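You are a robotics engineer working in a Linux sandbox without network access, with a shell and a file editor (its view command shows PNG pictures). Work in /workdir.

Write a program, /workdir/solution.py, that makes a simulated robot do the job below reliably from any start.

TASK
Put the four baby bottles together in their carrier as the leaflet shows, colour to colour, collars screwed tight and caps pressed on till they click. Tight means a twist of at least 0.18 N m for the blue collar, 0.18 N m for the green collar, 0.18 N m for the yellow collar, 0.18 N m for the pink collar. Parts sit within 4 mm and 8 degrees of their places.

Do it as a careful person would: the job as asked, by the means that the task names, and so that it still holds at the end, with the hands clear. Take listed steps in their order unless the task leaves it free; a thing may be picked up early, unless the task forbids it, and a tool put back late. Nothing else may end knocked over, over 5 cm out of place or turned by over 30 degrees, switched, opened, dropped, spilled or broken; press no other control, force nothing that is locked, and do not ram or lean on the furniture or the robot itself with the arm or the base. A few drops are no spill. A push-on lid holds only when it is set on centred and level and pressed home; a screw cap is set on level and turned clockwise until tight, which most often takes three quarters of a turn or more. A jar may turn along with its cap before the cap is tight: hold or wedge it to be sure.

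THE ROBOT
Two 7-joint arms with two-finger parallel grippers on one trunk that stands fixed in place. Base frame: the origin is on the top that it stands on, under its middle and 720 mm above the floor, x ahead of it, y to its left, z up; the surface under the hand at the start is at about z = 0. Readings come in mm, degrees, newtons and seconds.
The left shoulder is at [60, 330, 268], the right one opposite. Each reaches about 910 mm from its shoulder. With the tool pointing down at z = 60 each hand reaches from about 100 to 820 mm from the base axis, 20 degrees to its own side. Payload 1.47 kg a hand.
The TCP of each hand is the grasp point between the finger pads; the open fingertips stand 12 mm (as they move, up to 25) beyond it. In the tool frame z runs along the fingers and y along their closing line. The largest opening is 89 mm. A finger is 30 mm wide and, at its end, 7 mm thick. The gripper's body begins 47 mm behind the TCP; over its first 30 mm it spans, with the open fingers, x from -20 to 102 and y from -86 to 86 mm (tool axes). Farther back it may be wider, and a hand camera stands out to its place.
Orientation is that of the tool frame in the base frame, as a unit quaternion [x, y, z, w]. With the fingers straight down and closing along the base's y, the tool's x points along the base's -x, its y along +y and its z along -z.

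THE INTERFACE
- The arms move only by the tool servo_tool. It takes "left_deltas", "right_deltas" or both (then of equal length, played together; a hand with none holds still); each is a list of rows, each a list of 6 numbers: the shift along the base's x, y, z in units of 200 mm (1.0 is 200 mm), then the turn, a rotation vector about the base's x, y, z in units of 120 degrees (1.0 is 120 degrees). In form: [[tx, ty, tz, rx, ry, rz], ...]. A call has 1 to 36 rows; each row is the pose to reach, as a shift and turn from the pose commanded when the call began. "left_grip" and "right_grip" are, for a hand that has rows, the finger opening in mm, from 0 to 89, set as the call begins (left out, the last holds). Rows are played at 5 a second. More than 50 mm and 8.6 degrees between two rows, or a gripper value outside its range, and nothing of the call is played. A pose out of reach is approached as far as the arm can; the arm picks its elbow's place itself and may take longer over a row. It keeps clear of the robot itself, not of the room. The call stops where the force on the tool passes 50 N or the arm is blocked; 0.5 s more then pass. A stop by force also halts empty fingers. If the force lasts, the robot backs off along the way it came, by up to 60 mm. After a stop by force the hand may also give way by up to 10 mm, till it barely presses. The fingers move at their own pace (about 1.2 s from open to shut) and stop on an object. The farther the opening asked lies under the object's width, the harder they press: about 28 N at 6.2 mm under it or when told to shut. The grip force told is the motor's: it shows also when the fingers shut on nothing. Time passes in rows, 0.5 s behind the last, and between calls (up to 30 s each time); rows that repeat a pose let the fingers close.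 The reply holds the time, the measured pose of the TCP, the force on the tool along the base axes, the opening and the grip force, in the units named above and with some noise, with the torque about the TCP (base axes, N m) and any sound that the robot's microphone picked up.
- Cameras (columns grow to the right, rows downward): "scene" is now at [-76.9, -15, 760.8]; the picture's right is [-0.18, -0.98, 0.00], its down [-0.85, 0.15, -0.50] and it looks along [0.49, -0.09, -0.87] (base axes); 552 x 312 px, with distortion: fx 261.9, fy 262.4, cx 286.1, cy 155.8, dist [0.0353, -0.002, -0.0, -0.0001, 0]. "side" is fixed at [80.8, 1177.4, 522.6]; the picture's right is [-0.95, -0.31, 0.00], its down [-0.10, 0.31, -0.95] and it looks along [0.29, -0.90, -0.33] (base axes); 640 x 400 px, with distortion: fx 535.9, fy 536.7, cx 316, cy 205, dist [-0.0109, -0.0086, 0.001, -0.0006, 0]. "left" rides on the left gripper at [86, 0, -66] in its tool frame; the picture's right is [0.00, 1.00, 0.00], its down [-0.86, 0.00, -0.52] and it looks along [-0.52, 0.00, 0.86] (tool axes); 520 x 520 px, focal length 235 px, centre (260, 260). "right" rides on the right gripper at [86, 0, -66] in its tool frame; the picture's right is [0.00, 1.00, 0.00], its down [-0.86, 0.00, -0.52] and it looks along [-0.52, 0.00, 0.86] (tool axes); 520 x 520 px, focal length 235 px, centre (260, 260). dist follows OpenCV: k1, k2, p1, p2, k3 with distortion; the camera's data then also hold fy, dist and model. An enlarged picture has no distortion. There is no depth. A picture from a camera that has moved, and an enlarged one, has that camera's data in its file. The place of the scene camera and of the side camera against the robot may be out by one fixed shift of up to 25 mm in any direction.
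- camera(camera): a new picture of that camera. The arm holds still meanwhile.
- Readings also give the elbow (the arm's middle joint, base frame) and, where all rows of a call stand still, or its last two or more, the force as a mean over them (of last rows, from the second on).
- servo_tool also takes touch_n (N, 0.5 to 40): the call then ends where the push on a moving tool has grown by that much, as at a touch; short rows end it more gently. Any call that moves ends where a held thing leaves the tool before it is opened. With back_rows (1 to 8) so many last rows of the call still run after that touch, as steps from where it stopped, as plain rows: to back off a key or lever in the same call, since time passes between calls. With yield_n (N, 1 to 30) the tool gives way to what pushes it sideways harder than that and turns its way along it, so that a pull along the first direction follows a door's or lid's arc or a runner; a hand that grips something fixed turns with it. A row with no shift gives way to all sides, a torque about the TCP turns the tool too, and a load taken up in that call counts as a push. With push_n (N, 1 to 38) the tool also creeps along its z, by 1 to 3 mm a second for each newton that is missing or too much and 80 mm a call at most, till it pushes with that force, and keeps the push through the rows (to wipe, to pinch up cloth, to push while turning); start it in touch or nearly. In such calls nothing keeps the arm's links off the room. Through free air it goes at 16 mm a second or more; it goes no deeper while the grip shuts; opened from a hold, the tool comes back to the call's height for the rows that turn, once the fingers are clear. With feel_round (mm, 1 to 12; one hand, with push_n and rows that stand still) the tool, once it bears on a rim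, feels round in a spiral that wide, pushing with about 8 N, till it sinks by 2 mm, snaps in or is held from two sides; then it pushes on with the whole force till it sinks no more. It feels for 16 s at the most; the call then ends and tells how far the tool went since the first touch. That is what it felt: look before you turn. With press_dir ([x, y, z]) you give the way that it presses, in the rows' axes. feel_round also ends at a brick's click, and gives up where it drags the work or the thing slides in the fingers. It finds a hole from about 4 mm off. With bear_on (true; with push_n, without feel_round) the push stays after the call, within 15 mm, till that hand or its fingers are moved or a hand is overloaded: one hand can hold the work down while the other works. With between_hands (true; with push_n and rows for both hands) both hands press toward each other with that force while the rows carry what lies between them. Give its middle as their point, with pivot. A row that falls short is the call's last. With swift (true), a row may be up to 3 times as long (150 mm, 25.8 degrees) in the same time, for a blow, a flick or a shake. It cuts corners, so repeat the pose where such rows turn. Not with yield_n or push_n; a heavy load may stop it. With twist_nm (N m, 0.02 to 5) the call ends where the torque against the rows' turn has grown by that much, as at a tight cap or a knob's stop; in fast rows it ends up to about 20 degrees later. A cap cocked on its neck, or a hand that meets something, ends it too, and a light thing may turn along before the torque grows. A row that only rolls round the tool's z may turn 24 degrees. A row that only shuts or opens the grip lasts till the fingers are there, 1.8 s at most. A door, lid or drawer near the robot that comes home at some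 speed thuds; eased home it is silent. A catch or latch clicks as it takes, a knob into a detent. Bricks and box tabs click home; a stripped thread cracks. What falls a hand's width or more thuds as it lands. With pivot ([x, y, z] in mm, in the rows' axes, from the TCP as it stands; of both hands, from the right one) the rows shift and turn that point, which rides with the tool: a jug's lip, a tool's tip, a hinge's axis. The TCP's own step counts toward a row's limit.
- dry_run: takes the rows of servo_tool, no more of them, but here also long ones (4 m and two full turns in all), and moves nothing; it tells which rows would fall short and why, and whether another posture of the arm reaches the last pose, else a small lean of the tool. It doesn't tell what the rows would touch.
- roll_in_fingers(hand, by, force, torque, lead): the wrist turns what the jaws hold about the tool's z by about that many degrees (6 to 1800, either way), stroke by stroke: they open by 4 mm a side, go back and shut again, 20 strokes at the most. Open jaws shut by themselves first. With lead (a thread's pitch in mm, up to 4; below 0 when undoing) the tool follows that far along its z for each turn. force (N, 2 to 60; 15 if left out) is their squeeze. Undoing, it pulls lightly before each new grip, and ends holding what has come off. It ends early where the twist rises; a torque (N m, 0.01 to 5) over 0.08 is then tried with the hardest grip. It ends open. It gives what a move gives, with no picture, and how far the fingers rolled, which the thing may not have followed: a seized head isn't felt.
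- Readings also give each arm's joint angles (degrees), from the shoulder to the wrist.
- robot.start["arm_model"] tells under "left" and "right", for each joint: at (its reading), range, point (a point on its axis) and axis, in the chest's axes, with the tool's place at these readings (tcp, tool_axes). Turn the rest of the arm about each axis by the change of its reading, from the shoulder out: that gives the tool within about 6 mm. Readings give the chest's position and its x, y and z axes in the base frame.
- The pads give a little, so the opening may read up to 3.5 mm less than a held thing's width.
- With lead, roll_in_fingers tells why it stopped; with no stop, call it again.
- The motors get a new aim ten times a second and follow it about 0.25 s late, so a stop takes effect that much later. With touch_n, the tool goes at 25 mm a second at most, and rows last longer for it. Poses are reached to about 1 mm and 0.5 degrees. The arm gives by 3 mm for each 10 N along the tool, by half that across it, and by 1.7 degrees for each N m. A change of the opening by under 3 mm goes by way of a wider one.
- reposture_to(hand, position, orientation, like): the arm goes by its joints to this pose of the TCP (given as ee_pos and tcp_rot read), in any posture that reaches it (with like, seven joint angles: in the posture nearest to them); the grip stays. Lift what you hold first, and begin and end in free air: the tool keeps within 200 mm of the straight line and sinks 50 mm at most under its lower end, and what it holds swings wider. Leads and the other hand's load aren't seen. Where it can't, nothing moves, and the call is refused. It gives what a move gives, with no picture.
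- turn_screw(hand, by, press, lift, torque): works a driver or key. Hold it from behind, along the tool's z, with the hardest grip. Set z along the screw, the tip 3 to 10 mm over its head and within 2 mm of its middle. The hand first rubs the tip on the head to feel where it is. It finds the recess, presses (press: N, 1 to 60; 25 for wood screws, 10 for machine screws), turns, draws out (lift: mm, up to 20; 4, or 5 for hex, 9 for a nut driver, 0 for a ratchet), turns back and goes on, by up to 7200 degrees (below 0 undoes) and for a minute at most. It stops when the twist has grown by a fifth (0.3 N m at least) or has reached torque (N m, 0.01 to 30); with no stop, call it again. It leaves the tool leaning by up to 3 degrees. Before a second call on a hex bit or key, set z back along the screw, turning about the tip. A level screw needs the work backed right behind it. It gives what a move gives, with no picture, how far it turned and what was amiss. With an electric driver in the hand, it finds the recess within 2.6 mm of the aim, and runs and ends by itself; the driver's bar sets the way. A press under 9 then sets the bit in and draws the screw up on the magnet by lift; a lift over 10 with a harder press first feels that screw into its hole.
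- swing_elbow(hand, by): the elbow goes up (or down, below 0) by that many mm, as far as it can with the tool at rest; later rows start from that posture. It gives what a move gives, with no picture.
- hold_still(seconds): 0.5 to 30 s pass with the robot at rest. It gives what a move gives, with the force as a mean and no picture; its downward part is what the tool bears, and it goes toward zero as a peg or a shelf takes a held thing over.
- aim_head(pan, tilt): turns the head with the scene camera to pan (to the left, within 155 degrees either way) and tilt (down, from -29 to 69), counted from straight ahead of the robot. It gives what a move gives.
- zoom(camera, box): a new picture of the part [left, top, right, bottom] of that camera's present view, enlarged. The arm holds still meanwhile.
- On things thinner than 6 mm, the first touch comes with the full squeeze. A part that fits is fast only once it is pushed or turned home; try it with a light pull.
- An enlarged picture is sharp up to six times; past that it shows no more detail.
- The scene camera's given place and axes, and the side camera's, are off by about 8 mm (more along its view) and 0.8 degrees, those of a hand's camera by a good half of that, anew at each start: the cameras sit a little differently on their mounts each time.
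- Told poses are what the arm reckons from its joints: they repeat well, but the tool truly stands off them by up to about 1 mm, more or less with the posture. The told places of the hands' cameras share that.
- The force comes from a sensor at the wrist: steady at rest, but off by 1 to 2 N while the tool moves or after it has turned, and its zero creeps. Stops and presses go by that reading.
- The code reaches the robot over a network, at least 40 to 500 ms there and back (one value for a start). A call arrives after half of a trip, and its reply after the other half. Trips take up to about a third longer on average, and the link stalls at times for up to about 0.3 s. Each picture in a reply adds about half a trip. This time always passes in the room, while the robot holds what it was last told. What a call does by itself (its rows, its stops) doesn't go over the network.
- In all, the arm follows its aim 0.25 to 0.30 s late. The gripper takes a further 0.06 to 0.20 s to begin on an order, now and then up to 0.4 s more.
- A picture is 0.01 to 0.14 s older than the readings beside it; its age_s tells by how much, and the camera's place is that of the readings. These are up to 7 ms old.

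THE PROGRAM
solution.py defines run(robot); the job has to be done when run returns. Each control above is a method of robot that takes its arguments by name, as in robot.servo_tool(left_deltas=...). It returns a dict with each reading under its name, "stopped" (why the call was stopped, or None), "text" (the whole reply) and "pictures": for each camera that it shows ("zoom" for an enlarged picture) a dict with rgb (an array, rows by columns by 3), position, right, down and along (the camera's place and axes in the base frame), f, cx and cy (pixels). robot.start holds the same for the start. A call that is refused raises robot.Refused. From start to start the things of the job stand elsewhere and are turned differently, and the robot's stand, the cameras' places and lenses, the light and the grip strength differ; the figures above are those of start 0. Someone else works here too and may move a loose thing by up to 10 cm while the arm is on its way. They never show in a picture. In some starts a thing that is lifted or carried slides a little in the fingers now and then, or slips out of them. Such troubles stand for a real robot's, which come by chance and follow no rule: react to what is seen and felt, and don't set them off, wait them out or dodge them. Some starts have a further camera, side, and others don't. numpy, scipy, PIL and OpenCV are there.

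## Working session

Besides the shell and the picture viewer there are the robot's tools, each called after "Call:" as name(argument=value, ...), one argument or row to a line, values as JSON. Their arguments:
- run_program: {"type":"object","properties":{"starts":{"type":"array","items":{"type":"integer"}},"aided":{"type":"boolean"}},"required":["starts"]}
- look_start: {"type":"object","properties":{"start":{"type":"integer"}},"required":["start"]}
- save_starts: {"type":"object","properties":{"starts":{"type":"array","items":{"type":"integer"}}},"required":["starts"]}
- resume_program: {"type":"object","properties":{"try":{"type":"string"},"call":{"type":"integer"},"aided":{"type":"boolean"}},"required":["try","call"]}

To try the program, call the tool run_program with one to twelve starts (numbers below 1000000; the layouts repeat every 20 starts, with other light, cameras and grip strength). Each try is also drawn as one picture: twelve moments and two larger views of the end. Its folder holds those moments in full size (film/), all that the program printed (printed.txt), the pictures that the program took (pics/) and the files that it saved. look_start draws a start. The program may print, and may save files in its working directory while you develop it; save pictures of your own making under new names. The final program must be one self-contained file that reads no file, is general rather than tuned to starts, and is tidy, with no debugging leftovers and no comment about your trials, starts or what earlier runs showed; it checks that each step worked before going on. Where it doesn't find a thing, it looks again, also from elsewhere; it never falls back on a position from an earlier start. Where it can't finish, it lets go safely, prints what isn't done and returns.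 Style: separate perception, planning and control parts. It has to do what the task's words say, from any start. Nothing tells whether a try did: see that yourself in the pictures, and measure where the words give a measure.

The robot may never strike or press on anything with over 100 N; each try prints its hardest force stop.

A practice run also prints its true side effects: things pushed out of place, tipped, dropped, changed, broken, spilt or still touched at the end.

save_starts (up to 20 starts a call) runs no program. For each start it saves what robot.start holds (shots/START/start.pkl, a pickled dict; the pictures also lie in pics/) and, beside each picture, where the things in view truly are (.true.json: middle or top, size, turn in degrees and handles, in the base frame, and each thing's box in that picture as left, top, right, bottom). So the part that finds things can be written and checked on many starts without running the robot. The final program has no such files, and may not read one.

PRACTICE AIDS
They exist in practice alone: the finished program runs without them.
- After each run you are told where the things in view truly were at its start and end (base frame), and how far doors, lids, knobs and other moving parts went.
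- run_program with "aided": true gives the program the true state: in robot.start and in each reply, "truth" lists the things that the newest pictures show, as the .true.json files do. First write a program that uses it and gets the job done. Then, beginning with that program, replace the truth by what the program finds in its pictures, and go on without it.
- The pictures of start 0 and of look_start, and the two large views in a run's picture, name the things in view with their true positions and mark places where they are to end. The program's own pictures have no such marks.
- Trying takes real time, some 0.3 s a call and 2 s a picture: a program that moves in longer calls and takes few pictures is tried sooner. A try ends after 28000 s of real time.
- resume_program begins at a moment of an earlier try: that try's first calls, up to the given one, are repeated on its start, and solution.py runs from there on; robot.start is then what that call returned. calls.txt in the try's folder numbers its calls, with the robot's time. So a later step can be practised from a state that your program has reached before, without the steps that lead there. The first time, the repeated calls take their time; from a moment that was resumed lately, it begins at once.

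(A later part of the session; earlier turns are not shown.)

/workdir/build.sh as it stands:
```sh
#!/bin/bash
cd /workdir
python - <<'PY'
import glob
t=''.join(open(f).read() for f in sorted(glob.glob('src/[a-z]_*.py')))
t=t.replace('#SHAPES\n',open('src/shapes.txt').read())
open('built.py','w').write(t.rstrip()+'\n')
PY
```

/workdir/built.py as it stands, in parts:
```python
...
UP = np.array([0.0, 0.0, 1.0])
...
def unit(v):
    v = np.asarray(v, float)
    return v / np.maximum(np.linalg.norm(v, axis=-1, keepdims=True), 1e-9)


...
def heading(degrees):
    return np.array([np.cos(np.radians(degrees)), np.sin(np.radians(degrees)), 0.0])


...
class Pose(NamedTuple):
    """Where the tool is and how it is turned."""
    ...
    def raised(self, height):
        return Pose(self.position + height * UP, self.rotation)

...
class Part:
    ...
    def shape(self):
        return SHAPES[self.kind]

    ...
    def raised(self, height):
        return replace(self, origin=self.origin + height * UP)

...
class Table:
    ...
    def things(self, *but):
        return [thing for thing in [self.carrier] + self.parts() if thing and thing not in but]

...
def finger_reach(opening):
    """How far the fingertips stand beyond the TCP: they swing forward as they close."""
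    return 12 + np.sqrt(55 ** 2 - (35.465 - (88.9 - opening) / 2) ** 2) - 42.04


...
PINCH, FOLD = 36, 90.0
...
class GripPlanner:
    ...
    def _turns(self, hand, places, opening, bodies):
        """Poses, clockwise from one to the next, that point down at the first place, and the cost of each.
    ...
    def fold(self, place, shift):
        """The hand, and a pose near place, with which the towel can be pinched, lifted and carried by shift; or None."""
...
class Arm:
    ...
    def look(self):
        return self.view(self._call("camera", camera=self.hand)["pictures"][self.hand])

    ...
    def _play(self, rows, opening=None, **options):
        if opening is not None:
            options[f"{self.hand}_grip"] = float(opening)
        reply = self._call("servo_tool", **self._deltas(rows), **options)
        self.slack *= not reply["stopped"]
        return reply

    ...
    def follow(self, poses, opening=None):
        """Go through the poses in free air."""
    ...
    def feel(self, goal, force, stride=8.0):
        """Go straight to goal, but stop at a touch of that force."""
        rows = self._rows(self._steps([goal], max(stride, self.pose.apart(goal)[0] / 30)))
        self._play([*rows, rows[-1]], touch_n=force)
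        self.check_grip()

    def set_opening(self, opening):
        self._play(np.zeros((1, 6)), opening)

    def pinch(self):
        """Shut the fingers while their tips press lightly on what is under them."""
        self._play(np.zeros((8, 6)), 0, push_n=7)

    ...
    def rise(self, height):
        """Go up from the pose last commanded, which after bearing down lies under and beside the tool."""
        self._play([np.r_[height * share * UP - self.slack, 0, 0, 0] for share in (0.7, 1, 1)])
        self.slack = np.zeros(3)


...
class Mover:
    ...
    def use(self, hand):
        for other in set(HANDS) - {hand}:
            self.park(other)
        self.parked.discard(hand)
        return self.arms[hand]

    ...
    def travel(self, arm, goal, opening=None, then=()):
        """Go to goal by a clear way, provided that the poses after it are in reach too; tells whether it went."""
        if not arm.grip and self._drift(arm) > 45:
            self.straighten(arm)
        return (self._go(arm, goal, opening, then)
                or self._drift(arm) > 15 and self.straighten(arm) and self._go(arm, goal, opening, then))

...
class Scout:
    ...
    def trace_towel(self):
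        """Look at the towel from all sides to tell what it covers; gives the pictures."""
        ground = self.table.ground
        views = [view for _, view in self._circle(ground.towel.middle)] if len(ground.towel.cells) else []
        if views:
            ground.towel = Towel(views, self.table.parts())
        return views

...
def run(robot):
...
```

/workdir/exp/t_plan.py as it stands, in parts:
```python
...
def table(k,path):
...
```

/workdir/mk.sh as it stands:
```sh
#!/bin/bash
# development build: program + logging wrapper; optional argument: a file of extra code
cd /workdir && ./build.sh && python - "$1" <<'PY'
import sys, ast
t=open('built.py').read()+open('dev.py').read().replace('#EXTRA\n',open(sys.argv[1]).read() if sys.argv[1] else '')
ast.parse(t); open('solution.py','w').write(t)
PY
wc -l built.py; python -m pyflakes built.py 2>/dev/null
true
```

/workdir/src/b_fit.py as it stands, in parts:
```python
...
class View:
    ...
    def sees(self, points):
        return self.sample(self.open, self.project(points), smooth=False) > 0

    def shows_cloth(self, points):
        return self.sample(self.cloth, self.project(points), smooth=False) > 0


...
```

```bash
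cd /workdir && sed -n 1,175p src/b_fit.py
```

```text
# ======================================================================================
# Perception
# ======================================================================================


def soft_step(x, width):
    return np.clip(0.5 + x / (2 * width), 0, 1)


def tones(rgb):
    """Log brightness, redness and yellowness of each pixel."""
    r, g, b = np.log(cv2.GaussianBlur(rgb.astype(np.float32), (0, 0), 0.6) + 6).transpose(2, 0, 1)
    return np.dstack([(r + g + b) / 3, r - g, (r + g) / 2 - b])


def wood_tone(pictures):
    """The table's colour in a camera's pictures, against which all other colours are judged."""
    chroma = np.concatenate([tones(p["rgb"])[:300:3, ::3, 1:].reshape(-1, 2) for p in pictures])
    red, yellow = chroma.T
    return np.median(chroma[(red > 0.1) & (red < 0.55) & (yellow > 0.25) & (yellow < 0.95)], 0)


def disc(diameter):
    return cv2.getStructuringElement(cv2.MORPH_ELLIPSE, (int(diameter) | 1,) * 2)


def patches(mask, seeds):
    """The connected pieces of a mask that hold a seed."""
    labels, _ = ndimage.label(mask)
    return np.isin(labels, labels[seeds > 0]) & (mask > 0)


def cloth_mask(tone, stripe):
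    """The towel's pixels: its red, and the mixtures of red and white next to that; a stripe is so many pixels wide."""
    _, red, yellow = cv2.GaussianBlur(tone, (0, 0), 0.3 + stripe / 25).transpose(2, 0, 1)
    stray = np.abs(yellow + 0.25 - 0.57 * red)
    mixed = np.uint8((red > -0.03) & (stray < 0.08) | (red > 0.42) & (stray < 0.14))
    cloth = patches(cv2.morphologyEx(mixed, cv2.MORPH_OPEN, disc(stripe / 4)), cv2.erode(mixed & (red > 0.42), disc(stripe)))
    return np.uint8(ndimage.binary_fill_holes(cv2.morphologyEx(np.uint8(cloth), cv2.MORPH_CLOSE, disc(stripe))))


def paint_shares(tone):
    """How surely each pixel has each paint or is glass, from its hue against the wood's; last, its lightness."""
    light, red, yellow = tone.transpose(2, 0, 1)
    off_grey = red - 0.52 * yellow
    rich = soft_step(yellow - 0.19, 0.1)
    reddish = soft_step(red - 0.17 * yellow + 0.005, 0.04)
    return np.dstack([
        soft_step(-0.6 * red - 0.8 * yellow - 0.69, 0.13) * soft_step(-yellow - 0.5, 0.08),
        soft_step(-off_grey - 0.22, 0.12) * soft_step(yellow + 0.5, 0.08) * soft_step(-red - 0.2, 0.06),
        rich * (1 - reddish) * soft_step(red + 0.25, 0.05),
        soft_step(off_grey - 0.19, 0.1) * soft_step(-yellow - 0.02, 0.07),
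        rich * reddish * soft_step(0.12 + 0.3 * yellow - red, 0.05),
        soft_step(-yellow - 0.22, 0.08) * soft_step(yellow + 0.85, 0.1) * soft_step(0.16 - np.abs(off_grey), 0.05),
        light / 0.6]).astype(np.float32)


def camera_axes(picture):
    return Rotation.from_matrix(np.array([picture["right"], picture["down"], picture["along"]]).T).as_matrix()


class Lens:
    """One hand's camera: how it rides on the tool, how far it is off that, and its colour cast."""

    def __init__(self, picture, tool):
        position, rotation = tool
        self.place = (np.array(picture["position"]) - position) @ rotation
        self.axes = rotation.T @ camera_axes(picture)
        self.focal, self.width = picture["f"], len(picture["rgb"])
        self.error = np.zeros(6)
        self.wood = wood_tone([picture])

    def on(self, tool):
        """The camera's place and axes for a pose of the tool."""
        position, rotation = tool
        eye = position + rotation @ (self.place + self.axes @ self.error[:3])
        return eye, rotation @ self.axes @ Rotation.from_rotvec(self.error[3:]).as_matrix()

    def frame(self, tool, points):
        """The square of the picture that holds the points."""
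        eye, axes = self.on(tool)
        local = (points - eye) @ axes
        pixels = np.clip(self.width / 2 + self.focal * local[:, :2] / np.maximum(local[:, 2:], 1), 0, self.width)
        half = max(np.ptp(pixels, axis=0).max(), self.width / 6) / 2
        middle = np.clip((pixels.min(0) + pixels.max(0)) / 2, half, self.width - half)
        return [*map(float, middle - half), *map(float, middle + half)]


class View:
    """A picture from a hand camera, with the means to go between it and the room."""

    def __init__(self, picture, lens, tcp, opening):
        self.picture, self.lens, self.opening = picture, lens, opening
        self.tool = (np.array(tcp, float), camera_axes(picture) @ lens.axes.T)
        self.focal = picture["f"]
        self.centre = np.array([picture["cx"], picture["cy"]]) - 0.5
        self.extent = np.array(picture["rgb"].shape[1::-1])
        self.remount()
        self.recolour()

    def recolour(self):
        """Take over the lens's present colour cast."""
        self.tones = tones(self.picture["rgb"])
        self.tones[..., 1:] -= self.lens.wood
        self.cloth = cloth_mask(self.tones, min(8 * self.focal / self.eye[2], 40))
        self.paints = paint_shares(self.tones) * (1 - self.cloth[..., None])

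    def remount(self):
        """Take over the lens's present correction."""
        self.eye, self.axes = self.lens.on(self.tool)
        self.open = self._unobstructed()

    def _unobstructed(self):
        mask = np.ones(self.extent[::-1], np.uint8)
        position, rotation = self.tool
        pick = np.array(np.meshgrid([0, 1], [0, 1], [0, 1])).reshape(3, -1).T
        for low, high in gripper_boxes(self.opening)[:-3]:
            corners = np.where(pick, high + 0.7, low - 0.7) @ rotation.T + position
            if self.depth(corners).min() > 3:
                hull = cv2.convexHull(np.clip(self.project(corners), -2e4, 2e4).astype(np.int32))
                cv2.fillConvexPoly(mask, hull, 0)
        return mask

    def depth(self, points):
        return (points - self.eye) @ self.axes[:, 2]

    def project(self, points):
        local = (points - self.eye) @ self.axes
        depth = local[..., 2:]
        return np.where(depth > 1, self.centre + self.focal * local[..., :2] / np.maximum(depth, 1), -1e4)

    def sample(self, image, pixels, smooth=True):
        grid = pixels.reshape(-1, pixels.shape[-2], 2).astype(np.float32)
        mode = cv2.INTER_LINEAR if smooth else cv2.INTER_NEAREST
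        return cv2.remap(image, grid, None, mode).reshape(pixels.shape[:-1] + image.shape[2:])

    def sees(self, points):
        return self.sample(self.open, self.project(points), smooth=False) > 0

    def shows_cloth(self, points):
        return self.sample(self.cloth, self.project(points), smooth=False) > 0


@dataclass
class Scan:
    """How much like each predicted edge the picture looks, at a row of offsets across it."""
    view: View
    points: np.ndarray
    gradients: np.ndarray
    offsets: np.ndarray
    response: np.ndarray
    paint: np.ndarray
    contrast: np.ndarray
    inside: np.ndarray

    REACH = 9
    BAND = 2


def scan_edges(view, body, others, step):
    """Search the picture across the body's visible edges, in steps of so many mm."""
    distance = np.linalg.norm(body.middle - view.eye)
    if view.depth(body.middle) < 0.3 * distance:
        return None
    reliance = np.clip(step, 0.3, 1.0)
    step = max(step, 0.6 * view.depth(body.middle) / view.focal)
    edges = body.edges(view.eye, float(np.clip(np.round(2.5 * step), 2.5, 5.0)))
    edges = edges[view.sees(edges.points) & ~view.shows_cloth(edges.points + 2 * edges.inward)]
    edges = edges[~blocked(edges.points, view.eye, others)]
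    if len(edges.points) < 8:
        return None
    pixels = view.project(edges.points)
    across = unit(view.project(edges.points + 0.1 * edges.tangents) - pixels)[:, ::-1] * [1, -1]
    inward = ((view.project(edges.points + 0.1 * edges.inward) - pixels) * across).sum(1)
```

```bash
cd /workdir && cat > exp/e16.py <<'EOF'
def _volume(views, c):
    g = np.stack(np.meshgrid(np.arange(c[0]-220, c[0]+220, 5.), np.arange(c[1]-160, c[1]+260, 5.), np.arange(2, 70, 5.), indexing='ij'), -1)
    pts = g.reshape(-1, g.shape[2], 3); ok = np.ones(pts.shape[:2], bool); n = np.zeros(pts.shape[:2])
    for v in views:
        s = v.sees(pts); ok &= ~s | v.shows_cloth(pts); n += s
    return pts[ok & (n >= 3)].mean(0)
def assemble(table, fitter):
    scout, mover, planner = fitter.scout, fitter.mover, fitter.planner
    rng = np.random.default_rng(int(abs(table.carrier.origin[1]) * 1000))
    v0 = _volume(scout.trace_towel(), table.ground.towel.middle); home = table.ground.towel.middle
    def report(tag):
        views = scout.trace_towel(); t = table.ground.towel
        print(tag, "area shift", (t.middle - home)[:2], "volume shift", (_volume(views, t.middle) - v0), "cells", len(t.cells))
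    a = rng.uniform(60, 200); towel = table.ground.towel
    place = towel.cells[(towel.cells @ heading(a)).argmax()]
    hand, pose = planner.fold(place, (home - place))
    arm = mover.use(hand)
    assert mover.travel(arm, pose.raised(FOLD), PINCH, then=[pose])
    arm.feel(pose.raised(-3), 5); arm.pinch(); arm.rise(40)
    over = Pose(home + [-10, 15, 0] + pose.position[2] * UP, pose.rotation)
    arm.follow([pose.raised(150), over.raised(330)]); arm.look()
    arm.follow([over.raised(110)]); arm.feel(over.raised(50), 3); arm.set_opening(PINCH + 10); arm.follow([over.raised(200)])
    report(f"lifted at {a:.0f}")
    for k in range(3):
        t = table.ground.towel; miss = home - t.middle
        if np.linalg.norm(miss) < 10: break
        tcp = t.middle + finger_reach(60) * UP
        poses, costs = planner._turns("right", [tcp, tcp + 100 * UP, tcp + miss], 60, table.things())
        costs = costs + [3 * abs(p.rotation[:, 1] @ unit(miss)) for p in poses]
        pose = poses[int(np.argmin(costs))]
        assert mover.travel(arm, pose.raised(100), 60, then=[pose])
        arm.feel(pose.raised(-3), 3)
        arm._play([np.r_[miss * s, 0, 0, 0] for s in (*np.linspace(0, 1, 8), 1)], push_n=4)
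        arm.rise(40); arm.follow([arm.pose.raised(60)])
        report("slid")
EOF
./mk.sh exp/e16.py
```

```text
2268 built.py
```

Call:
run_program(
  starts=[61,63,65,67,68,69,75,76],
  aided=true,
)

```text
start 61: the program ran to its end; ended at 212 s after 144 calls; force stops 0; side effects: none; picture: runs/030_start61/film.png
truly, at the start (base frame, mm): bottle carrier middle [370.0, 130.0, 15.0], turned -90.0 degrees; blue baby bottle middle [574.0, 514.0, 25.0], turned -90.0 degrees; rubber teat middle [380.0, 454.0, 30.0], turned 83.0 degrees; green baby bottle middle [494.0, 300.0, 55.0], turned 62.0 degrees; rubber teat middle [370.0, 371.0, 30.0], turned 83.0 degrees; yellow baby bottle middle [499.0, 552.0, 63.0], turned 33.0 degrees; rubber teat middle [184.0, 509.0, 22.0], turned -88.0 degrees; pink baby bottle middle [389.0, 536.0, 63.0], turned -97.0 degrees; rubber teat middle [220.0, 253.0, 22.0], turned -60.0 degrees; blue collar middle [575.0, -278.0, 10.0], turned -179.0 degrees; blue bottle cap middle [370.0, -107.0, 31.0], turned 90.0 degrees; green collar middle [481.0, 101.0, 10.0], turned 3.0 degrees; green bottle cap middle [335.0, -384.0, 23.0], turned 71.0 degrees; yellow collar middle [287.0, -273.0, 18.0], turned 90.0 degrees; yellow bottle cap middle [563.0, -121.0, 23.0], turned -5.0 degrees; pink collar middle [409.0, -258.0, 18.0], turned 148.0 degrees
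truly, at the end (base frame, mm): bottle carrier middle [370.0, 130.0, 15.0], turned -90.0 degrees; blue baby bottle middle [574.0, 514.0, 25.0], turned -90.0 degrees; rubber teat middle [380.0, 454.0, 30.0], turned 83.0 degrees; green baby bottle middle [494.0, 300.0, 55.0], turned 62.0 degrees; rubber teat middle [370.0, 371.0, 30.0], turned 83.0 degrees; yellow baby bottle middle [499.0, 552.0, 63.0], turned 33.0 degrees; rubber teat middle [184.0, 509.0, 22.0], turned -88.0 degrees; pink baby bottle middle [389.0, 536.0, 63.0], turned -97.0 degrees; rubber teat middle [220.0, 253.0, 22.0], turned -60.0 degrees; blue collar middle [575.0, -278.0, 10.0], turned -179.0 degrees; blue bottle cap middle [370.0, -107.0, 31.0], turned 90.0 degrees; green collar middle [481.0, 101.0, 10.0], turned 3.0 degrees; green bottle cap middle [335.0, -384.0, 23.0], turned 71.0 degrees; yellow collar middle [287.0, -273.0, 18.0], turned 90.0 degrees; yellow bottle cap middle [563.0, -121.0, 23.0], turned -5.0 degrees; pink collar middle [409.0, -258.0, 18.0], turned 148.0 degrees
lifted at 93 area shift [-7.  -7.5] volume shift [-8.9 -4.2  0.5] cells 1623
slid area shift [-1.  -3.9] volume shift [-4.1 -2.9  0. ] cells 1718
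Not done: bottle of the blue bottle, bottle of the green bottle, bottle of the yellow bottle, bottle of the pink bottle, teat of the blue bottle, teat of the green bottle, teat of the yellow bottle, teat of the pink bottle, collar of the blue bottle, collar of the green bottle, collar of the yellow bottle, collar of the pink bottle, cap of the blue bottle, cap of the green bottle, cap of the yellow bottle, cap of the pink bottle
calls 144 pics 45 clock 212 real 455 cpu 18 MB 436 cpus 2

start 63: the program ran to its end; ended at 237 s after 173 calls; force stops 0; side effects: none; picture: runs/030_start63/film.png
truly, at the start (base frame, mm): bottle carrier middle [370.0, 30.0, 15.0], turned -90.0 degrees; blue baby bottle middle [482.0, 120.0, 55.0], turned 23.0 degrees; rubber teat middle [271.0, 179.0, 22.0], turned -64.0 degrees; green baby bottle middle [483.0, -2.0, 55.0], turned -117.0 degrees; rubber teat middle [616.0, 329.0, 22.0], turned 52.0 degrees; yellow baby bottle middle [460.0, 395.0, 63.0], turned 23.0 degrees; rubber teat middle [466.0, 262.0, 30.0], turned 49.0 degrees; pink baby bottle middle [370.0, 433.0, 63.0], turned -90.0 degrees; rubber teat middle [131.0, 161.0, 22.0], turned -73.0 degrees; blue collar middle [176.0, -176.0, 10.0], turned 90.0 degrees; blue bottle cap middle [302.0, -476.0, 23.0], turned 6.0 degrees; green collar middle [446.0, -313.0, 18.0], turned -77.0 degrees; green bottle cap middle [418.0, -221.0, 31.0], turned 45.0 degrees; yellow collar middle [255.0, -90.0, 10.0], turned 0.0 degrees; yellow bottle cap middle [456.0, -430.0, 27.0], turned 2.0 degrees; pink collar middle [601.0, -289.0, 10.0], turned 21.0 degrees
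truly, at the end (base frame, mm): bottle carrier middle [370.0, 30.0, 15.0], turned -90.0 degrees; blue baby bottle middle [482.0, 120.0, 55.0], turned 23.0 degrees; rubber teat middle [271.0, 179.0, 22.0], turned -64.0 degrees; green baby bottle middle [483.0, -2.0, 55.0], turned -117.0 degrees; rubber teat middle [616.0, 329.0, 22.0], turned 52.0 degrees; yellow baby bottle middle [460.0, 395.0, 63.0], turned 23.0 degrees; rubber teat middle [466.0, 262.0, 30.0], turned 49.0 degrees; pink baby bottle middle [370.0, 433.0, 63.0], turned -90.0 degrees; rubber teat middle [131.0, 161.0, 22.0], turned -73.0 degrees; blue collar middle [176.0, -176.0, 10.0], turned 90.0 degrees; blue bottle cap middle [302.0, -476.0, 23.0], turned 6.0 degrees; green collar middle [446.0, -313.0, 18.0], turned -77.0 degrees; green bottle cap middle [418.0, -221.0, 31.0], turned 45.0 degrees; yellow collar middle [255.0, -90.0, 10.0], turned 0.0 degrees; yellow bottle cap middle [456.0, -430.0, 27.0], turned 2.0 degrees; pink collar middle [601.0, -289.0, 10.0], turned 21.0 degrees
lifted at 128 area shift [ -4.3 -35.5] volume shift [  3.2 -25.8   0.7] cells 1474
slid area shift [ 0.  -5.2] volume shift [ 4.7  1.7 -1.2] cells 1527
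Not done: bottle of the blue bottle, bottle of the green bottle, bottle of the yellow bottle, bottle of the pink bottle, teat of the blue bottle, teat of the green bottle, teat of the yellow bottle, teat of the pink bottle, collar of the blue bottle, collar of the green bottle, collar of the yellow bottle, collar of the pink bottle, cap of the blue bottle, cap of the green bottle, cap of the yellow bottle, cap of the pink bottle
calls 173 pics 61 clock 237 real 473 cpu 25 MB 496 cpus 2

start 65: the program ran to its end; ended at 237 s after 151 calls; force stops 0; side effects: none; picture: runs/030_start65/film.png
truly, at the start (base frame, mm): bottle carrier middle [374.0, -59.0, 15.0], turned -95.0 degrees; blue baby bottle middle [623.0, 265.0, 55.0], turned -87.0 degrees; rubber teat middle [241.0, 62.0, 22.0], turned 21.0 degrees; green baby bottle middle [487.0, -69.0, 55.0], turned -38.0 degrees; rubber teat middle [532.0, 263.0, 22.0], turned -109.0 degrees; yellow baby bottle middle [440.0, 298.0, 63.0], turned -145.0 degrees; rubber teat middle [100.0, 187.0, 22.0], turned 137.0 degrees; pink baby bottle middle [362.0, 331.0, 63.0], turned -89.0 degrees; rubber teat middle [495.0, 64.0, 22.0], turned 79.0 degrees; blue collar middle [287.0, -307.0, 18.0], turned 90.0 degrees; blue bottle cap middle [417.0, -313.0, 31.0], turned -60.0 degrees; green collar middle [504.0, -403.0, 14.0], turned -14.0 degrees; green bottle cap middle [525.0, -316.0, 23.0], turned -61.0 degrees; yellow collar middle [287.0, -473.0, 18.0], turned 90.0 degrees; yellow bottle cap middle [206.0, -275.0, 23.0], turned 79.0 degrees; pink collar middle [365.0, -440.0, 18.0], turned -101.0 degrees
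truly, at the end (base frame, mm): bottle carrier middle [374.0, -59.0, 15.0], turned -95.0 degrees; blue baby bottle middle [623.0, 265.0, 55.0], turned -87.0 degrees; rubber teat middle [241.0, 62.0, 22.0], turned 21.0 degrees; green baby bottle middle [487.0, -69.0, 55.0], turned -38.0 degrees; rubber teat middle [532.0, 263.0, 22.0], turned -109.0 degrees; yellow baby bottle middle [440.0, 298.0, 63.0], turned -145.0 degrees; rubber teat middle [100.0, 187.0, 22.0], turned 137.0 degrees; pink baby bottle middle [362.0, 331.0, 63.0], turned -89.0 degrees; rubber teat middle [495.0, 64.0, 22.0], turned 79.0 degrees; blue collar middle [287.0, -307.0, 18.0], turned 90.0 degrees; blue bottle cap middle [417.0, -313.0, 31.0], turned -60.0 degrees; green collar middle [504.0, -403.0, 14.0], turned -14.0 degrees; green bottle cap middle [525.0, -316.0, 23.0], turned -61.0 degrees; yellow collar middle [287.0, -473.0, 18.0], turned 90.0 degrees; yellow bottle cap middle [206.0, -275.0, 23.0], turned 79.0 degrees; pink collar middle [365.0, -440.0, 18.0], turned -101.0 degrees
lifted at 96 area shift [ -1.7 -10.3] volume shift [ -1.2 -10.3  -0.3] cells 1558
slid area shift [-1.2 -2. ] volume shift [-2.3 -3.3 -0.4] cells 1601
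Not done: bottle of the blue bottle, bottle of the green bottle, bottle of the yellow bottle, bottle of the pink bottle, teat of the blue bottle, teat of the green bottle, teat of the yellow bottle, teat of the pink bottle, collar of the blue bottle, collar of the green bottle, collar of the yellow bottle, collar of the pink bottle, cap of the blue bottle, cap of the green bottle, cap of the yellow bottle, cap of the pink bottle
calls 151 pics 45 clock 237 real 462 cpu 23 MB 453 cpus 2

start 67: the program ran to its end; ended at 260 s after 173 calls; force stops 0; side effects: none; picture: runs/030_start67/film.png
truly, at the start (base frame, mm): bottle carrier middle [363.0, 15.0, 15.0], turned -95.0 degrees; blue baby bottle middle [446.0, 373.0, 63.0], turned 83.0 degrees; rubber teat middle [237.0, 177.0, 22.0], turned -75.0 degrees; green baby bottle middle [490.0, 156.0, 55.0], turned -149.0 degrees; rubber teat middle [471.0, 23.0, 22.0], turned -150.0 degrees; yellow baby bottle middle [460.0, 560.0, 25.0], turned 177.0 degrees; rubber teat middle [645.0, 439.0, 22.0], turned -67.0 degrees; pink baby bottle middle [370.0, 433.0, 63.0], turned -90.0 degrees; rubber teat middle [613.0, 368.0, 22.0], turned -114.0 degrees; blue collar middle [287.0, -207.0, 18.0], turned 90.0 degrees; blue bottle cap middle [479.0, -63.0, 23.0], turned 104.0 degrees; green collar middle [571.0, -249.0, 10.0], turned 131.0 degrees; green bottle cap middle [151.0, -126.0, 23.0], turned -172.0 degrees; yellow collar middle [398.0, -216.0, 18.0], turned -9.0 degrees; yellow bottle cap middle [336.0, -479.0, 23.0], turned -135.0 degrees; pink collar middle [416.0, -301.0, 18.0], turned -143.0 degrees
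truly, at the end (base frame, mm): bottle carrier middle [363.0, 15.0, 15.0], turned -95.0 degrees; blue baby bottle middle [446.0, 373.0, 63.0], turned 83.0 degrees; rubber teat middle [237.0, 177.0, 22.0], turned -75.0 degrees; green baby bottle middle [490.0, 156.0, 55.0], turned -149.0 degrees; rubber teat middle [471.0, 23.0, 22.0], turned -150.0 degrees; yellow baby bottle middle [460.0, 560.0, 25.0], turned 177.0 degrees; rubber teat middle [645.0, 439.0, 22.0], turned -67.0 degrees; pink baby bottle middle [370.0, 433.0, 63.0], turned -90.0 degrees; rubber teat middle [613.0, 368.0, 22.0], turned -114.0 degrees; blue collar middle [287.0, -207.0, 18.0], turned 90.0 degrees; blue bottle cap middle [479.0, -63.0, 23.0], turned 104.0 degrees; green collar middle [571.0, -249.0, 10.0], turned 131.0 degrees; green bottle cap middle [151.0, -126.0, 23.0], turned -172.0 degrees; yellow collar middle [398.0, -216.0, 18.0], turned -9.0 degrees; yellow bottle cap middle [336.0, -479.0, 23.0], turned -135.0 degrees; pink collar middle [416.0, -301.0, 18.0], turned -143.0 degrees
lifted at 138 area shift [16.   2.2] volume shift [11.2 -2.9  1.3] cells 1308
slid area shift [7.7 2.7] volume shift [ 4.5 -1.7  1. ] cells 1373
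Not done: bottle of the blue bottle, bottle of the green bottle, bottle of the yellow bottle, bottle of the pink bottle, teat of the blue bottle, teat of the green bottle, teat of the yellow bottle, teat of the pink bottle, collar of the blue bottle, collar of the green bottle, collar of the yellow bottle, collar of the pink bottle, cap of the blue bottle, cap of the green bottle, cap of the yellow bottle, cap of the pink bottle
calls 173 pics 61 clock 260 real 499 cpu 18 MB 493 cpus 2

start 68: the program ran to its end; ended at 239 s after 185 calls; force stops 0; side effects: none; picture: runs/030_start68/film.png
truly, at the start (base frame, mm): bottle carrier middle [239.0, -27.0, 15.0], turned -94.0 degrees; blue baby bottle middle [368.0, 304.0, 63.0], turned -7.0 degrees; rubber teat middle [343.0, 389.0, 30.0], turned 137.0 degrees; green baby bottle middle [362.0, 206.0, 63.0], turned -135.0 degrees; rubber teat middle [345.0, 103.0, 22.0], turned -61.0 degrees; yellow baby bottle middle [417.0, 486.0, 55.0], turned 51.0 degrees; rubber teat middle [186.0, 394.0, 30.0], turned 88.0 degrees; pink baby bottle middle [-14.0, 175.0, 55.0], turned 58.0 degrees; rubber teat middle [181.0, 228.0, 30.0], turned 88.0 degrees; blue collar middle [119.0, -146.0, 10.0], turned -147.0 degrees; blue bottle cap middle [273.0, -516.0, 23.0], turned 126.0 degrees; green collar middle [377.0, -174.0, 10.0], turned -178.0 degrees; green bottle cap middle [383.0, -92.0, 23.0], turned 46.0 degrees; yellow collar middle [154.0, -528.0, 10.0], turned 112.0 degrees; yellow bottle cap middle [344.0, -285.0, 31.0], turned 30.0 degrees; pink collar middle [290.0, -359.0, 18.0], turned -91.0 degrees
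truly, at the end (base frame, mm): bottle carrier middle [239.0, -27.0, 15.0], turned -94.0 degrees; blue baby bottle middle [368.0, 304.0, 63.0], turned -7.0 degrees; rubber teat middle [343.0, 389.0, 30.0], turned 137.0 degrees; green baby bottle middle [362.0, 206.0, 63.0], turned -135.0 degrees; rubber teat middle [345.0, 103.0, 22.0], turned -61.0 degrees; yellow baby bottle middle [417.0, 486.0, 55.0], turned 51.0 degrees; rubber teat middle [186.0, 394.0, 30.0], turned 88.0 degrees; pink baby bottle middle [-14.0, 175.0, 55.0], turned 58.0 degrees; rubber teat middle [181.0, 228.0, 30.0], turned 88.0 degrees; blue collar middle [119.0, -146.0, 10.0], turned -147.0 degrees; blue bottle cap middle [273.0, -516.0, 23.0], turned 126.0 degrees; green collar middle [377.0, -174.0, 10.0], turned -178.0 degrees; green bottle cap middle [383.0, -92.0, 23.0], turned 46.0 degrees; yellow collar middle [154.0, -528.0, 10.0], turned 112.0 degrees; yellow bottle cap middle [344.0, -285.0, 31.0], turned 30.0 degrees; pink collar middle [290.0, -359.0, 18.0], turned -91.0 degrees
lifted at 89 area shift [  0.3 -15.3] volume shift [  0.5 -15.3  -0.4] cells 1649
slid area shift [-0.6 -8.1] volume shift [-1.9 -9.4 -0.3] cells 1784
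Not done: bottle of the blue bottle, bottle of the green bottle, bottle of the yellow bottle, bottle of the pink bottle, teat of the blue bottle, teat of the green bottle, teat of the yellow bottle, teat of the pink bottle, collar of the blue bottle, collar of the green bottle, collar of the yellow bottle, collar of the pink bottle, cap of the blue bottle, cap of the green bottle, cap of the yellow bottle, cap of the pink bottle
calls 185 pics 61 clock 239 real 472 cpu 17 MB 451 cpus 2

start 69: the program ran to its end; ended at 217 s after 167 calls; force stops 0; side effects: none; picture: runs/030_start69/film.png
truly, at the start (base frame, mm): bottle carrier middle [353.0, 16.0, 15.0], turned -88.0 degrees; blue baby bottle middle [567.0, 325.0, 25.0], turned -97.0 degrees; rubber teat middle [370.0, 350.0, 30.0], turned 90.0 degrees; green baby bottle middle [536.0, 228.0, 56.0], turned 50.0 degrees; rubber teat middle [233.0, 163.0, 22.0], turned -66.0 degrees; yellow baby bottle middle [559.0, 543.0, 55.0], turned 148.0 degrees; rubber teat middle [153.0, 249.0, 22.0], turned 60.0 degrees; pink baby bottle middle [370.0, 433.0, 63.0], turned -90.0 degrees; rubber teat middle [474.0, 40.0, 22.0], turned -7.0 degrees; blue collar middle [160.0, -154.0, 10.0], turned -3.0 degrees; blue bottle cap middle [305.0, -486.0, 23.0], turned -150.0 degrees; green collar middle [370.0, -373.0, 18.0], turned 90.0 degrees; green bottle cap middle [581.0, -332.0, 23.0], turned -29.0 degrees; yellow collar middle [287.0, -373.0, 18.0], turned 90.0 degrees; yellow bottle cap middle [395.0, -233.0, 31.0], turned -86.0 degrees; pink collar middle [582.0, -236.0, 10.0], turned -96.0 degrees
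truly, at the end (base frame, mm): bottle carrier middle [353.0, 16.0, 15.0], turned -88.0 degrees; blue baby bottle middle [567.0, 325.0, 25.0], turned -97.0 degrees; rubber teat middle [370.0, 350.0, 30.0], turned 90.0 degrees; green baby bottle middle [536.0, 228.0, 56.0], turned 50.0 degrees; rubber teat middle [233.0, 163.0, 22.0], turned -66.0 degrees; yellow baby bottle middle [559.0, 543.0, 55.0], turned 148.0 degrees; rubber teat middle [153.0, 249.0, 22.0], turned 60.0 degrees; pink baby bottle middle [370.0, 433.0, 63.0], turned -90.0 degrees; rubber teat middle [474.0, 40.0, 22.0], turned -7.0 degrees; blue collar middle [160.0, -154.0, 10.0], turned -3.0 degrees; blue bottle cap middle [305.0, -486.0, 23.0], turned -150.0 degrees; green collar middle [370.0, -373.0, 18.0], turned 90.0 degrees; green bottle cap middle [581.0, -332.0, 23.0], turned -29.0 degrees; yellow collar middle [287.0, -373.0, 18.0], turned 90.0 degrees; yellow bottle cap middle [395.0, -233.0, 31.0], turned -86.0 degrees; pink collar middle [582.0, -236.0, 10.0], turned -96.0 degrees
lifted at 111 area shift [1.5 2.3] volume shift [ 0.5  1.1 -0.1] cells 1717
Not done: bottle of the blue bottle, bottle of the green bottle, bottle of the yellow bottle, bottle of the pink bottle, teat of the blue bottle, teat of the green bottle, teat of the yellow bottle, teat of the pink bottle, collar of the blue bottle, collar of the green bottle, collar of the yellow bottle, collar of the pink bottle, cap of the blue bottle, cap of the green bottle, cap of the yellow bottle, cap of the pink bottle
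calls 167 pics 57 clock 217 real 400 cpu 24 MB 450 cpus 2

start 75: the program ran to its end; ended at 322 s after 150 calls; force stops 0; side effects: none; picture: runs/030_start75/film.png
truly, at the start (base frame, mm): bottle carrier middle [355.0, -20.0, 15.0], turned -97.0 degrees; blue baby bottle middle [589.0, 298.0, 55.0], turned 1.0 degrees; rubber teat middle [370.0, 300.0, 30.0], turned 90.0 degrees; green baby bottle middle [493.0, 100.0, 26.0], turned 4.0 degrees; rubber teat middle [551.0, 458.0, 22.0], turned 28.0 degrees; yellow baby bottle middle [468.0, 311.0, 63.0], turned -69.0 degrees; rubber teat middle [541.0, 389.0, 22.0], turned -97.0 degrees; pink baby bottle middle [370.0, 383.0, 63.0], turned -90.0 degrees; rubber teat middle [208.0, 129.0, 22.0], turned 48.0 degrees; blue collar middle [489.0, 11.0, 10.0], turned 83.0 degrees; blue bottle cap middle [575.0, -275.0, 23.0], turned -77.0 degrees; green collar middle [381.0, -480.0, 14.0], turned -174.0 degrees; green bottle cap middle [373.0, -236.0, 31.0], turned -11.0 degrees; yellow collar middle [287.0, -423.0, 18.0], turned 90.0 degrees; yellow bottle cap middle [241.0, -209.0, 27.0], turned 1.0 degrees; pink collar middle [453.0, -264.0, 18.0], turned -154.0 degrees
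truly, at the end (base frame, mm): bottle carrier middle [355.0, -20.0, 15.0], turned -97.0 degrees; blue baby bottle middle [589.0, 298.0, 55.0], turned 1.0 degrees; rubber teat middle [370.0, 300.0, 30.0], turned 90.0 degrees; green baby bottle middle [493.0, 100.0, 26.0], turned 4.0 degrees; rubber teat middle [551.0, 458.0, 22.0], turned 28.0 degrees; yellow baby bottle middle [468.0, 311.0, 63.0], turned -69.0 degrees; rubber teat middle [541.0, 389.0, 22.0], turned -97.0 degrees; pink baby bottle middle [370.0, 383.0, 63.0], turned -90.0 degrees; rubber teat middle [208.0, 129.0, 22.0], turned 48.0 degrees; blue collar middle [489.0, 11.0, 10.0], turned 83.0 degrees; blue bottle cap middle [575.0, -275.0, 23.0], turned -77.0 degrees; green collar middle [381.0, -480.0, 14.0], turned -174.0 degrees; green bottle cap middle [373.0, -236.0, 31.0], turned -11.0 degrees; yellow collar middle [287.0, -423.0, 18.0], turned 90.0 degrees; yellow bottle cap middle [241.0, -209.0, 27.0], turned 1.0 degrees; pink collar middle [453.0, -264.0, 18.0], turned -154.0 degrees
lifted at 163 area shift [12.3 -0.9] volume shift [ 8.4 -9.2  1.7] cells 1372
slid area shift [5.8 0.1] volume shift [ 2.9 -7.9  1.4] cells 1453
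Not done: bottle of the blue bottle, bottle of the green bottle, bottle of the yellow bottle, bottle of the pink bottle, teat of the blue bottle, teat of the green bottle, teat of the yellow bottle, teat of the pink bottle, collar of the blue bottle, collar of the green bottle, collar of the yellow bottle, collar of the pink bottle, cap of the blue bottle, cap of the green bottle, cap of the yellow bottle, cap of the pink bottle
calls 150 pics 45 clock 322 real 571 cpu 63 MB 450 cpus 2

start 76: the program ran to its end; ended at 262 s after 147 calls; force stops 0; side effects: none; picture: runs/030_start76/film.png
truly, at the start (base frame, mm): bottle carrier middle [358.0, -24.0, 15.0], turned -84.0 degrees; blue baby bottle middle [436.0, 315.0, 63.0], turned -169.0 degrees; rubber teat middle [637.0, 301.0, 22.0], turned -152.0 degrees; green baby bottle middle [483.0, 97.0, 55.0], turned -29.0 degrees; rubber teat middle [179.0, 365.0, 22.0], turned 40.0 degrees; yellow baby bottle middle [455.0, 197.0, 63.0], turned -5.0 degrees; rubber teat middle [271.0, 385.0, 30.0], turned 92.0 degrees; pink baby bottle middle [515.0, 486.0, 55.0], turned 85.0 degrees; rubber teat middle [234.0, 140.0, 22.0], turned 8.0 degrees; blue collar middle [287.0, -257.0, 18.0], turned 90.0 degrees; blue bottle cap middle [486.0, -67.0, 23.0], turned -107.0 degrees; green collar middle [347.0, -380.0, 18.0], turned 179.0 degrees; green bottle cap middle [404.0, -263.0, 31.0], turned 66.0 degrees; yellow collar middle [582.0, -293.0, 10.0], turned -97.0 degrees; yellow bottle cap middle [283.0, -522.0, 23.0], turned -69.0 degrees; pink collar middle [169.0, -163.0, 10.0], turned 9.0 degrees
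truly, at the end (base frame, mm): bottle carrier middle [358.0, -24.0, 15.0], turned -84.0 degrees; blue baby bottle middle [436.0, 315.0, 63.0], turned -169.0 degrees; rubber teat middle [637.0, 301.0, 22.0], turned -152.0 degrees; green baby bottle middle [483.0, 97.0, 55.0], turned -29.0 degrees; rubber teat middle [179.0, 365.0, 22.0], turned 40.0 degrees; yellow baby bottle middle [455.0, 197.0, 63.0], turned -5.0 degrees; rubber teat middle [271.0, 385.0, 30.0], turned 92.0 degrees; pink baby bottle middle [515.0, 486.0, 55.0], turned 85.0 degrees; rubber teat middle [234.0, 140.0, 22.0], turned 8.0 degrees; blue collar middle [287.0, -257.0, 18.0], turned 90.0 degrees; blue bottle cap middle [486.0, -67.0, 23.0], turned -107.0 degrees; green collar middle [347.0, -380.0, 18.0], turned 179.0 degrees; green bottle cap middle [404.0, -263.0, 31.0], turned 66.0 degrees; yellow collar middle [582.0, -293.0, 10.0], turned -97.0 degrees; yellow bottle cap middle [283.0, -522.0, 23.0], turned -69.0 degrees; pink collar middle [169.0, -163.0, 10.0], turned 9.0 degrees
lifted at 107 area shift [-17.3  -9.4] volume shift [-19.6  -6.2  -0.3] cells 1560
slid area shift [-4.2 -3.8] volume shift [-8.5 -3.6 -0.2] cells 1667
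Not done: bottle of the blue bottle, bottle of the green bottle, bottle of the yellow bottle, bottle of the pink bottle, teat of the blue bottle, teat of the green bottle, teat of the yellow bottle, teat of the pink bottle, collar of the blue bottle, collar of the green bottle, collar of the yellow bottle, collar of the pink bottle, cap of the blue bottle, cap of the green bottle, cap of the yellow bottle, cap of the pink bottle
calls 147 pics 45 clock 262 real 480 cpu 19 MB 447 cpus 2
```

```bash
cd /workdir && python - <<'EOF'
import re,subprocess
args=[]
for s in (61,63,65,67,68,69,75,76):
    L=open(f'runs/030_start{s}/log.txt').read().splitlines()
    k=[i for i,l in enumerate(L) if "'push_n': 7" in l][0]
    n=int(re.match(r'#(\d+)',L[k])[1]); print(re.sub(r' +',' ',L[k])[:130])
    args+=[f'030_start{s}',str(n)]
subprocess.run(['./pv']+args)
EOF
```

```text
#105 [151] r 8 {'push_n': 7, 'right_grip': 0.0} [ 574.7 -340. 26.7] [179. 0. 0.] F [-1.0, -1.2, 7.5] Mz 0.01 w 2.9 q [ 8 27 -9 118
#134 [177] r 8 {'push_n': 7, 'right_grip': 0.0} [ 569.8 -440.8 26.3] [93. -0. 0.] F [-0.1, -0.7, 6.2] Mz -0.01 w 3.6 q [-10 27 -2 
#112 [173] r 8 {'push_n': 7, 'right_grip': 0.0} [ 577.5 -536.7 27.1] [143. -0. 0.] F [-1.7, -0.4, 6.7] Mz 0.01 w 2.4 q [-36 34 16 
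#134 [193] r 8 {'push_n': 7, 'right_grip': 0.0} [ 465.9 -485.2 26.9] [159. 0. 0.] F [-1.2, -0.4, 7.8] Mz -0.01 w 3.0 q [-20 15 0 1
#146 [177] r 8 {'push_n': 7, 'right_grip': 0.0} [ 478. -489.6 26.4] [144. -0. 0.] F [-1.9, -0.4, 7.7] Mz 0.0 w 2.3 q [-24 17 3 134
#146 [186] r 8 {'push_n': 7, 'right_grip': 0.0} [ 573.2 -440.2 25.9] [168. -0. 0.] F [-1.0, 0.3, 6.0] Mz 0.0 w 0.0 q [-22 28 10 11
#111 [223] r 8 {'push_n': 7, 'right_grip': 0.0} [ 466.3 -533.3 27.2] [154. 0. 1.] F [0.5, -1.0, 7.0] Mz -0.01 w 2.3 q [-24 17 -2 1
#108 [188] r 8 {'push_n': 7, 'right_grip': 0.0} [ 578.3 -488.7 25.3] [163. -0. 0.] F [-0.9, 0.1, 6.5] Mz -0.01 w 2.4 q [-30 31 14 
```

View /workdir/view/a.png

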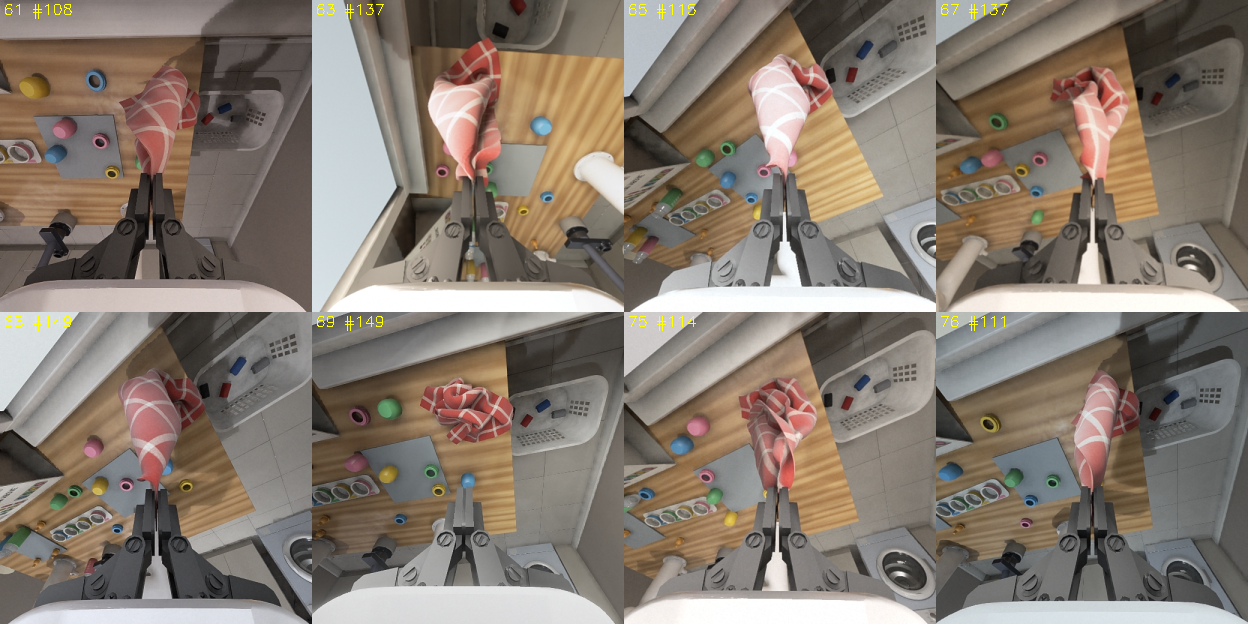

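```bash
cd /workdir && ./lg 024_start33 141 180 170 | grep -v "close snug"; ./pw 024_start33 170 226 -
```

```text
#141 [226] strip green collar
#143 [232] r 23 {} [ 518.1 -418.6 241.9] [-140. 0. -0.] F [0.1, 0.0, 0.0] Mz -0.03 w 49.9
#143 [232] straighten left drift 64
#145 [234] l 6 {} [389.1 -72.1 310.1] [-80. 0. 0.] F [0.2, -0.7, -0.1] Mz -0.01 w 88.9
#146 [236] l 0 {} reposture_to [389.5 -71.7 310.7] [-80. 0. -0.] F [0.3, -0.6, -0.1] Mz -0.02 w 88.9
#146 [236] straighten -> True
#148 [240] l 9 {left_grip: 88.0} [ 514.5 -270.6 219.3] [-88. -0. -60.] F [0.5, 0.2, 0.2] Mz -0.04 w 88.9
#148 [240] _meet -> [ 517.9 -418.6 242.2] [-140.9 0. 0. ] [ 517.9 -418.6 135. ] [-88.5 0. -60. ]
#149 [240] shows_cloth_aloft -> True
#150 [242] l 6 {} [ 516.9 -420. 135.6] [-89. 0. -60.] F [0.4, -0.3, -0.1] Mz -0.06 w 88.9
#151 [245] l 1 {left_grip: 0.0} [ 517.2 -419.8 135.4] [-89. -0. -60.] F [0.4, 0.0, 0.5] Mz -0.06 w 2.4
#152 [251] r 17 {touch_n: 6} [ 518. -418.4 362.1] [-141. -0. -0.] F [0.0, -0.2, -0.3] Mz 0.0 w 49.9
#153 [253] l 1 {left_grip: 88.0} [ 517. -419.5 134.5] [-89. 0. -60.] F [0.5, -0.2, -0.2] Mz -0.06 w 88.4
#154 [256] l 6 {} [ 513.8 -271.8 220.5] [-89. 0. -60.] F [0.4, -0.4, -0.4] Mz -0.06 w 88.0
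#155 [258] r 6 {} [ 517.2 -418.9 241.6] [-141. -0. 0.] F [-0.1, -0.1, 0.1] Mz 0.01 w 49.9
#156 [258] shows_cloth_aloft -> True
#157 [261] l 6 {} [ 517.8 -418.3 134.7] [-88. -0. -60.] F [0.3, -0.3, 0.1] Mz -0.03 w 88.4
#158 [263] l 1 {left_grip: 0.0} [ 518. -418.4 135.1] [-89. -0. -60.] F [0.5, -0.1, 0.2] Mz -0.06 w 2.4
#159 [269] r 17 {touch_n: 6} [ 518.1 -418.1 362.4] [-141. -0. 0.] F [0.0, -0.1, 0.0] Mz 0.0 w 49.9
#160 [271] l 1 {left_grip: 88.0} [ 518. -418.3 134.9] [-89. -0. -60.] F [0.3, -0.2, -0.2] Mz -0.04 w 88.4
#161 [274] l 6 {} [ 514.6 -271. 220. ] [-88. -0. -60.] F [0.2, -0.3, -0.1] Mz -0.01 w 88.4
#162 [276] r 7 {} [ 518.1 -418.9 242.2] [-141. 0. -0.] F [-0.1, -0.2, 0.0] Mz 0.0 w 49.9
#163 [276] shows_cloth_aloft -> True
#164 [279] l 6 {} [ 517.1 -418.4 133.4] [-89. -0. -60.] F [0.6, -0.3, -0.5] Mz -0.09 w 88.4
#165 [281] l 1 {left_grip: 0.0} [ 517.9 -418.2 135. ] [-89. -0. -60.] F [0.6, 0.3, -0.2] Mz -0.09 w 2.0
#166 [287] r 16 {touch_n: 6} [ 517.8 -419. 361.6] [-141. -0. -0.] F [-0.2, -0.1, -0.1] Mz 0.0 w 49.9
#167 [289] l 1 {left_grip: 88.0} [ 517.9 -418.2 135. ] [-89. -0. -60.] F [0.4, 0.2, -0.4] Mz -0.06 w 87.6
#168 [292] l 6 {} [ 514.1 -271.4 220.6] [-89. 0. -60.] F [0.6, 0.2, 0.0] Mz -0.09 w 87.6
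#169 [294] r 6 {} [ 517.7 -418.3 242. ] [-141. 0. 0.] F [-0.1, 0.0, -0.3] Mz 0.01 w 49.9
#170 [294] shows_cloth_aloft -> False
#172 [301] l 28 {} [179.6 560.1 349.6] [-118. 0. -0.] F [0.6, -0.3, 0.1] Mz -0.02 w 87.6
#174 [309] r 28 {} [480.2 131.4 83.3] [-135. -0. -0.] F [0.0, 0.2, 0.2] Mz 0.01 w 49.9
#175 [309] examine_held -> True origin [-1. -0. 25.5] lean -2.1 roll 0.3
#176 [311] r 3 {} [481.7 133.8 45.7] [-135. 0. -2.] F [-0.2, 0.1, -0.2] Mz 0.0 w 49.9
#177 [314] r 10 {touch_n: 3} [481.1 134. 25.4] [-135. 1. -2.] F [0.1, -0.1, 0.8] Mz 0.01 w 49.9 stopped in row 9: touch
#178 [315] r 1 {right_grip: 63.0} [481. 134. 25.3] [-135. 1. -2.] F [0.0, -0.1, 0.0] Mz 0.0 w 62.7
#179 [317] r 3 {} [482.6 135.9 90.7] [-135. 0. -2.] F [-0.1, -0.1, -0.1] Mz 0.0 w 62.7
#179 [317] HOME [ 542.3 -564.5 0. ]
['33 #178', '33 #186', '33 #195', '33 #203', '33 #209', '33 #216', '33 #220', '33 #223', '33 #226']
```

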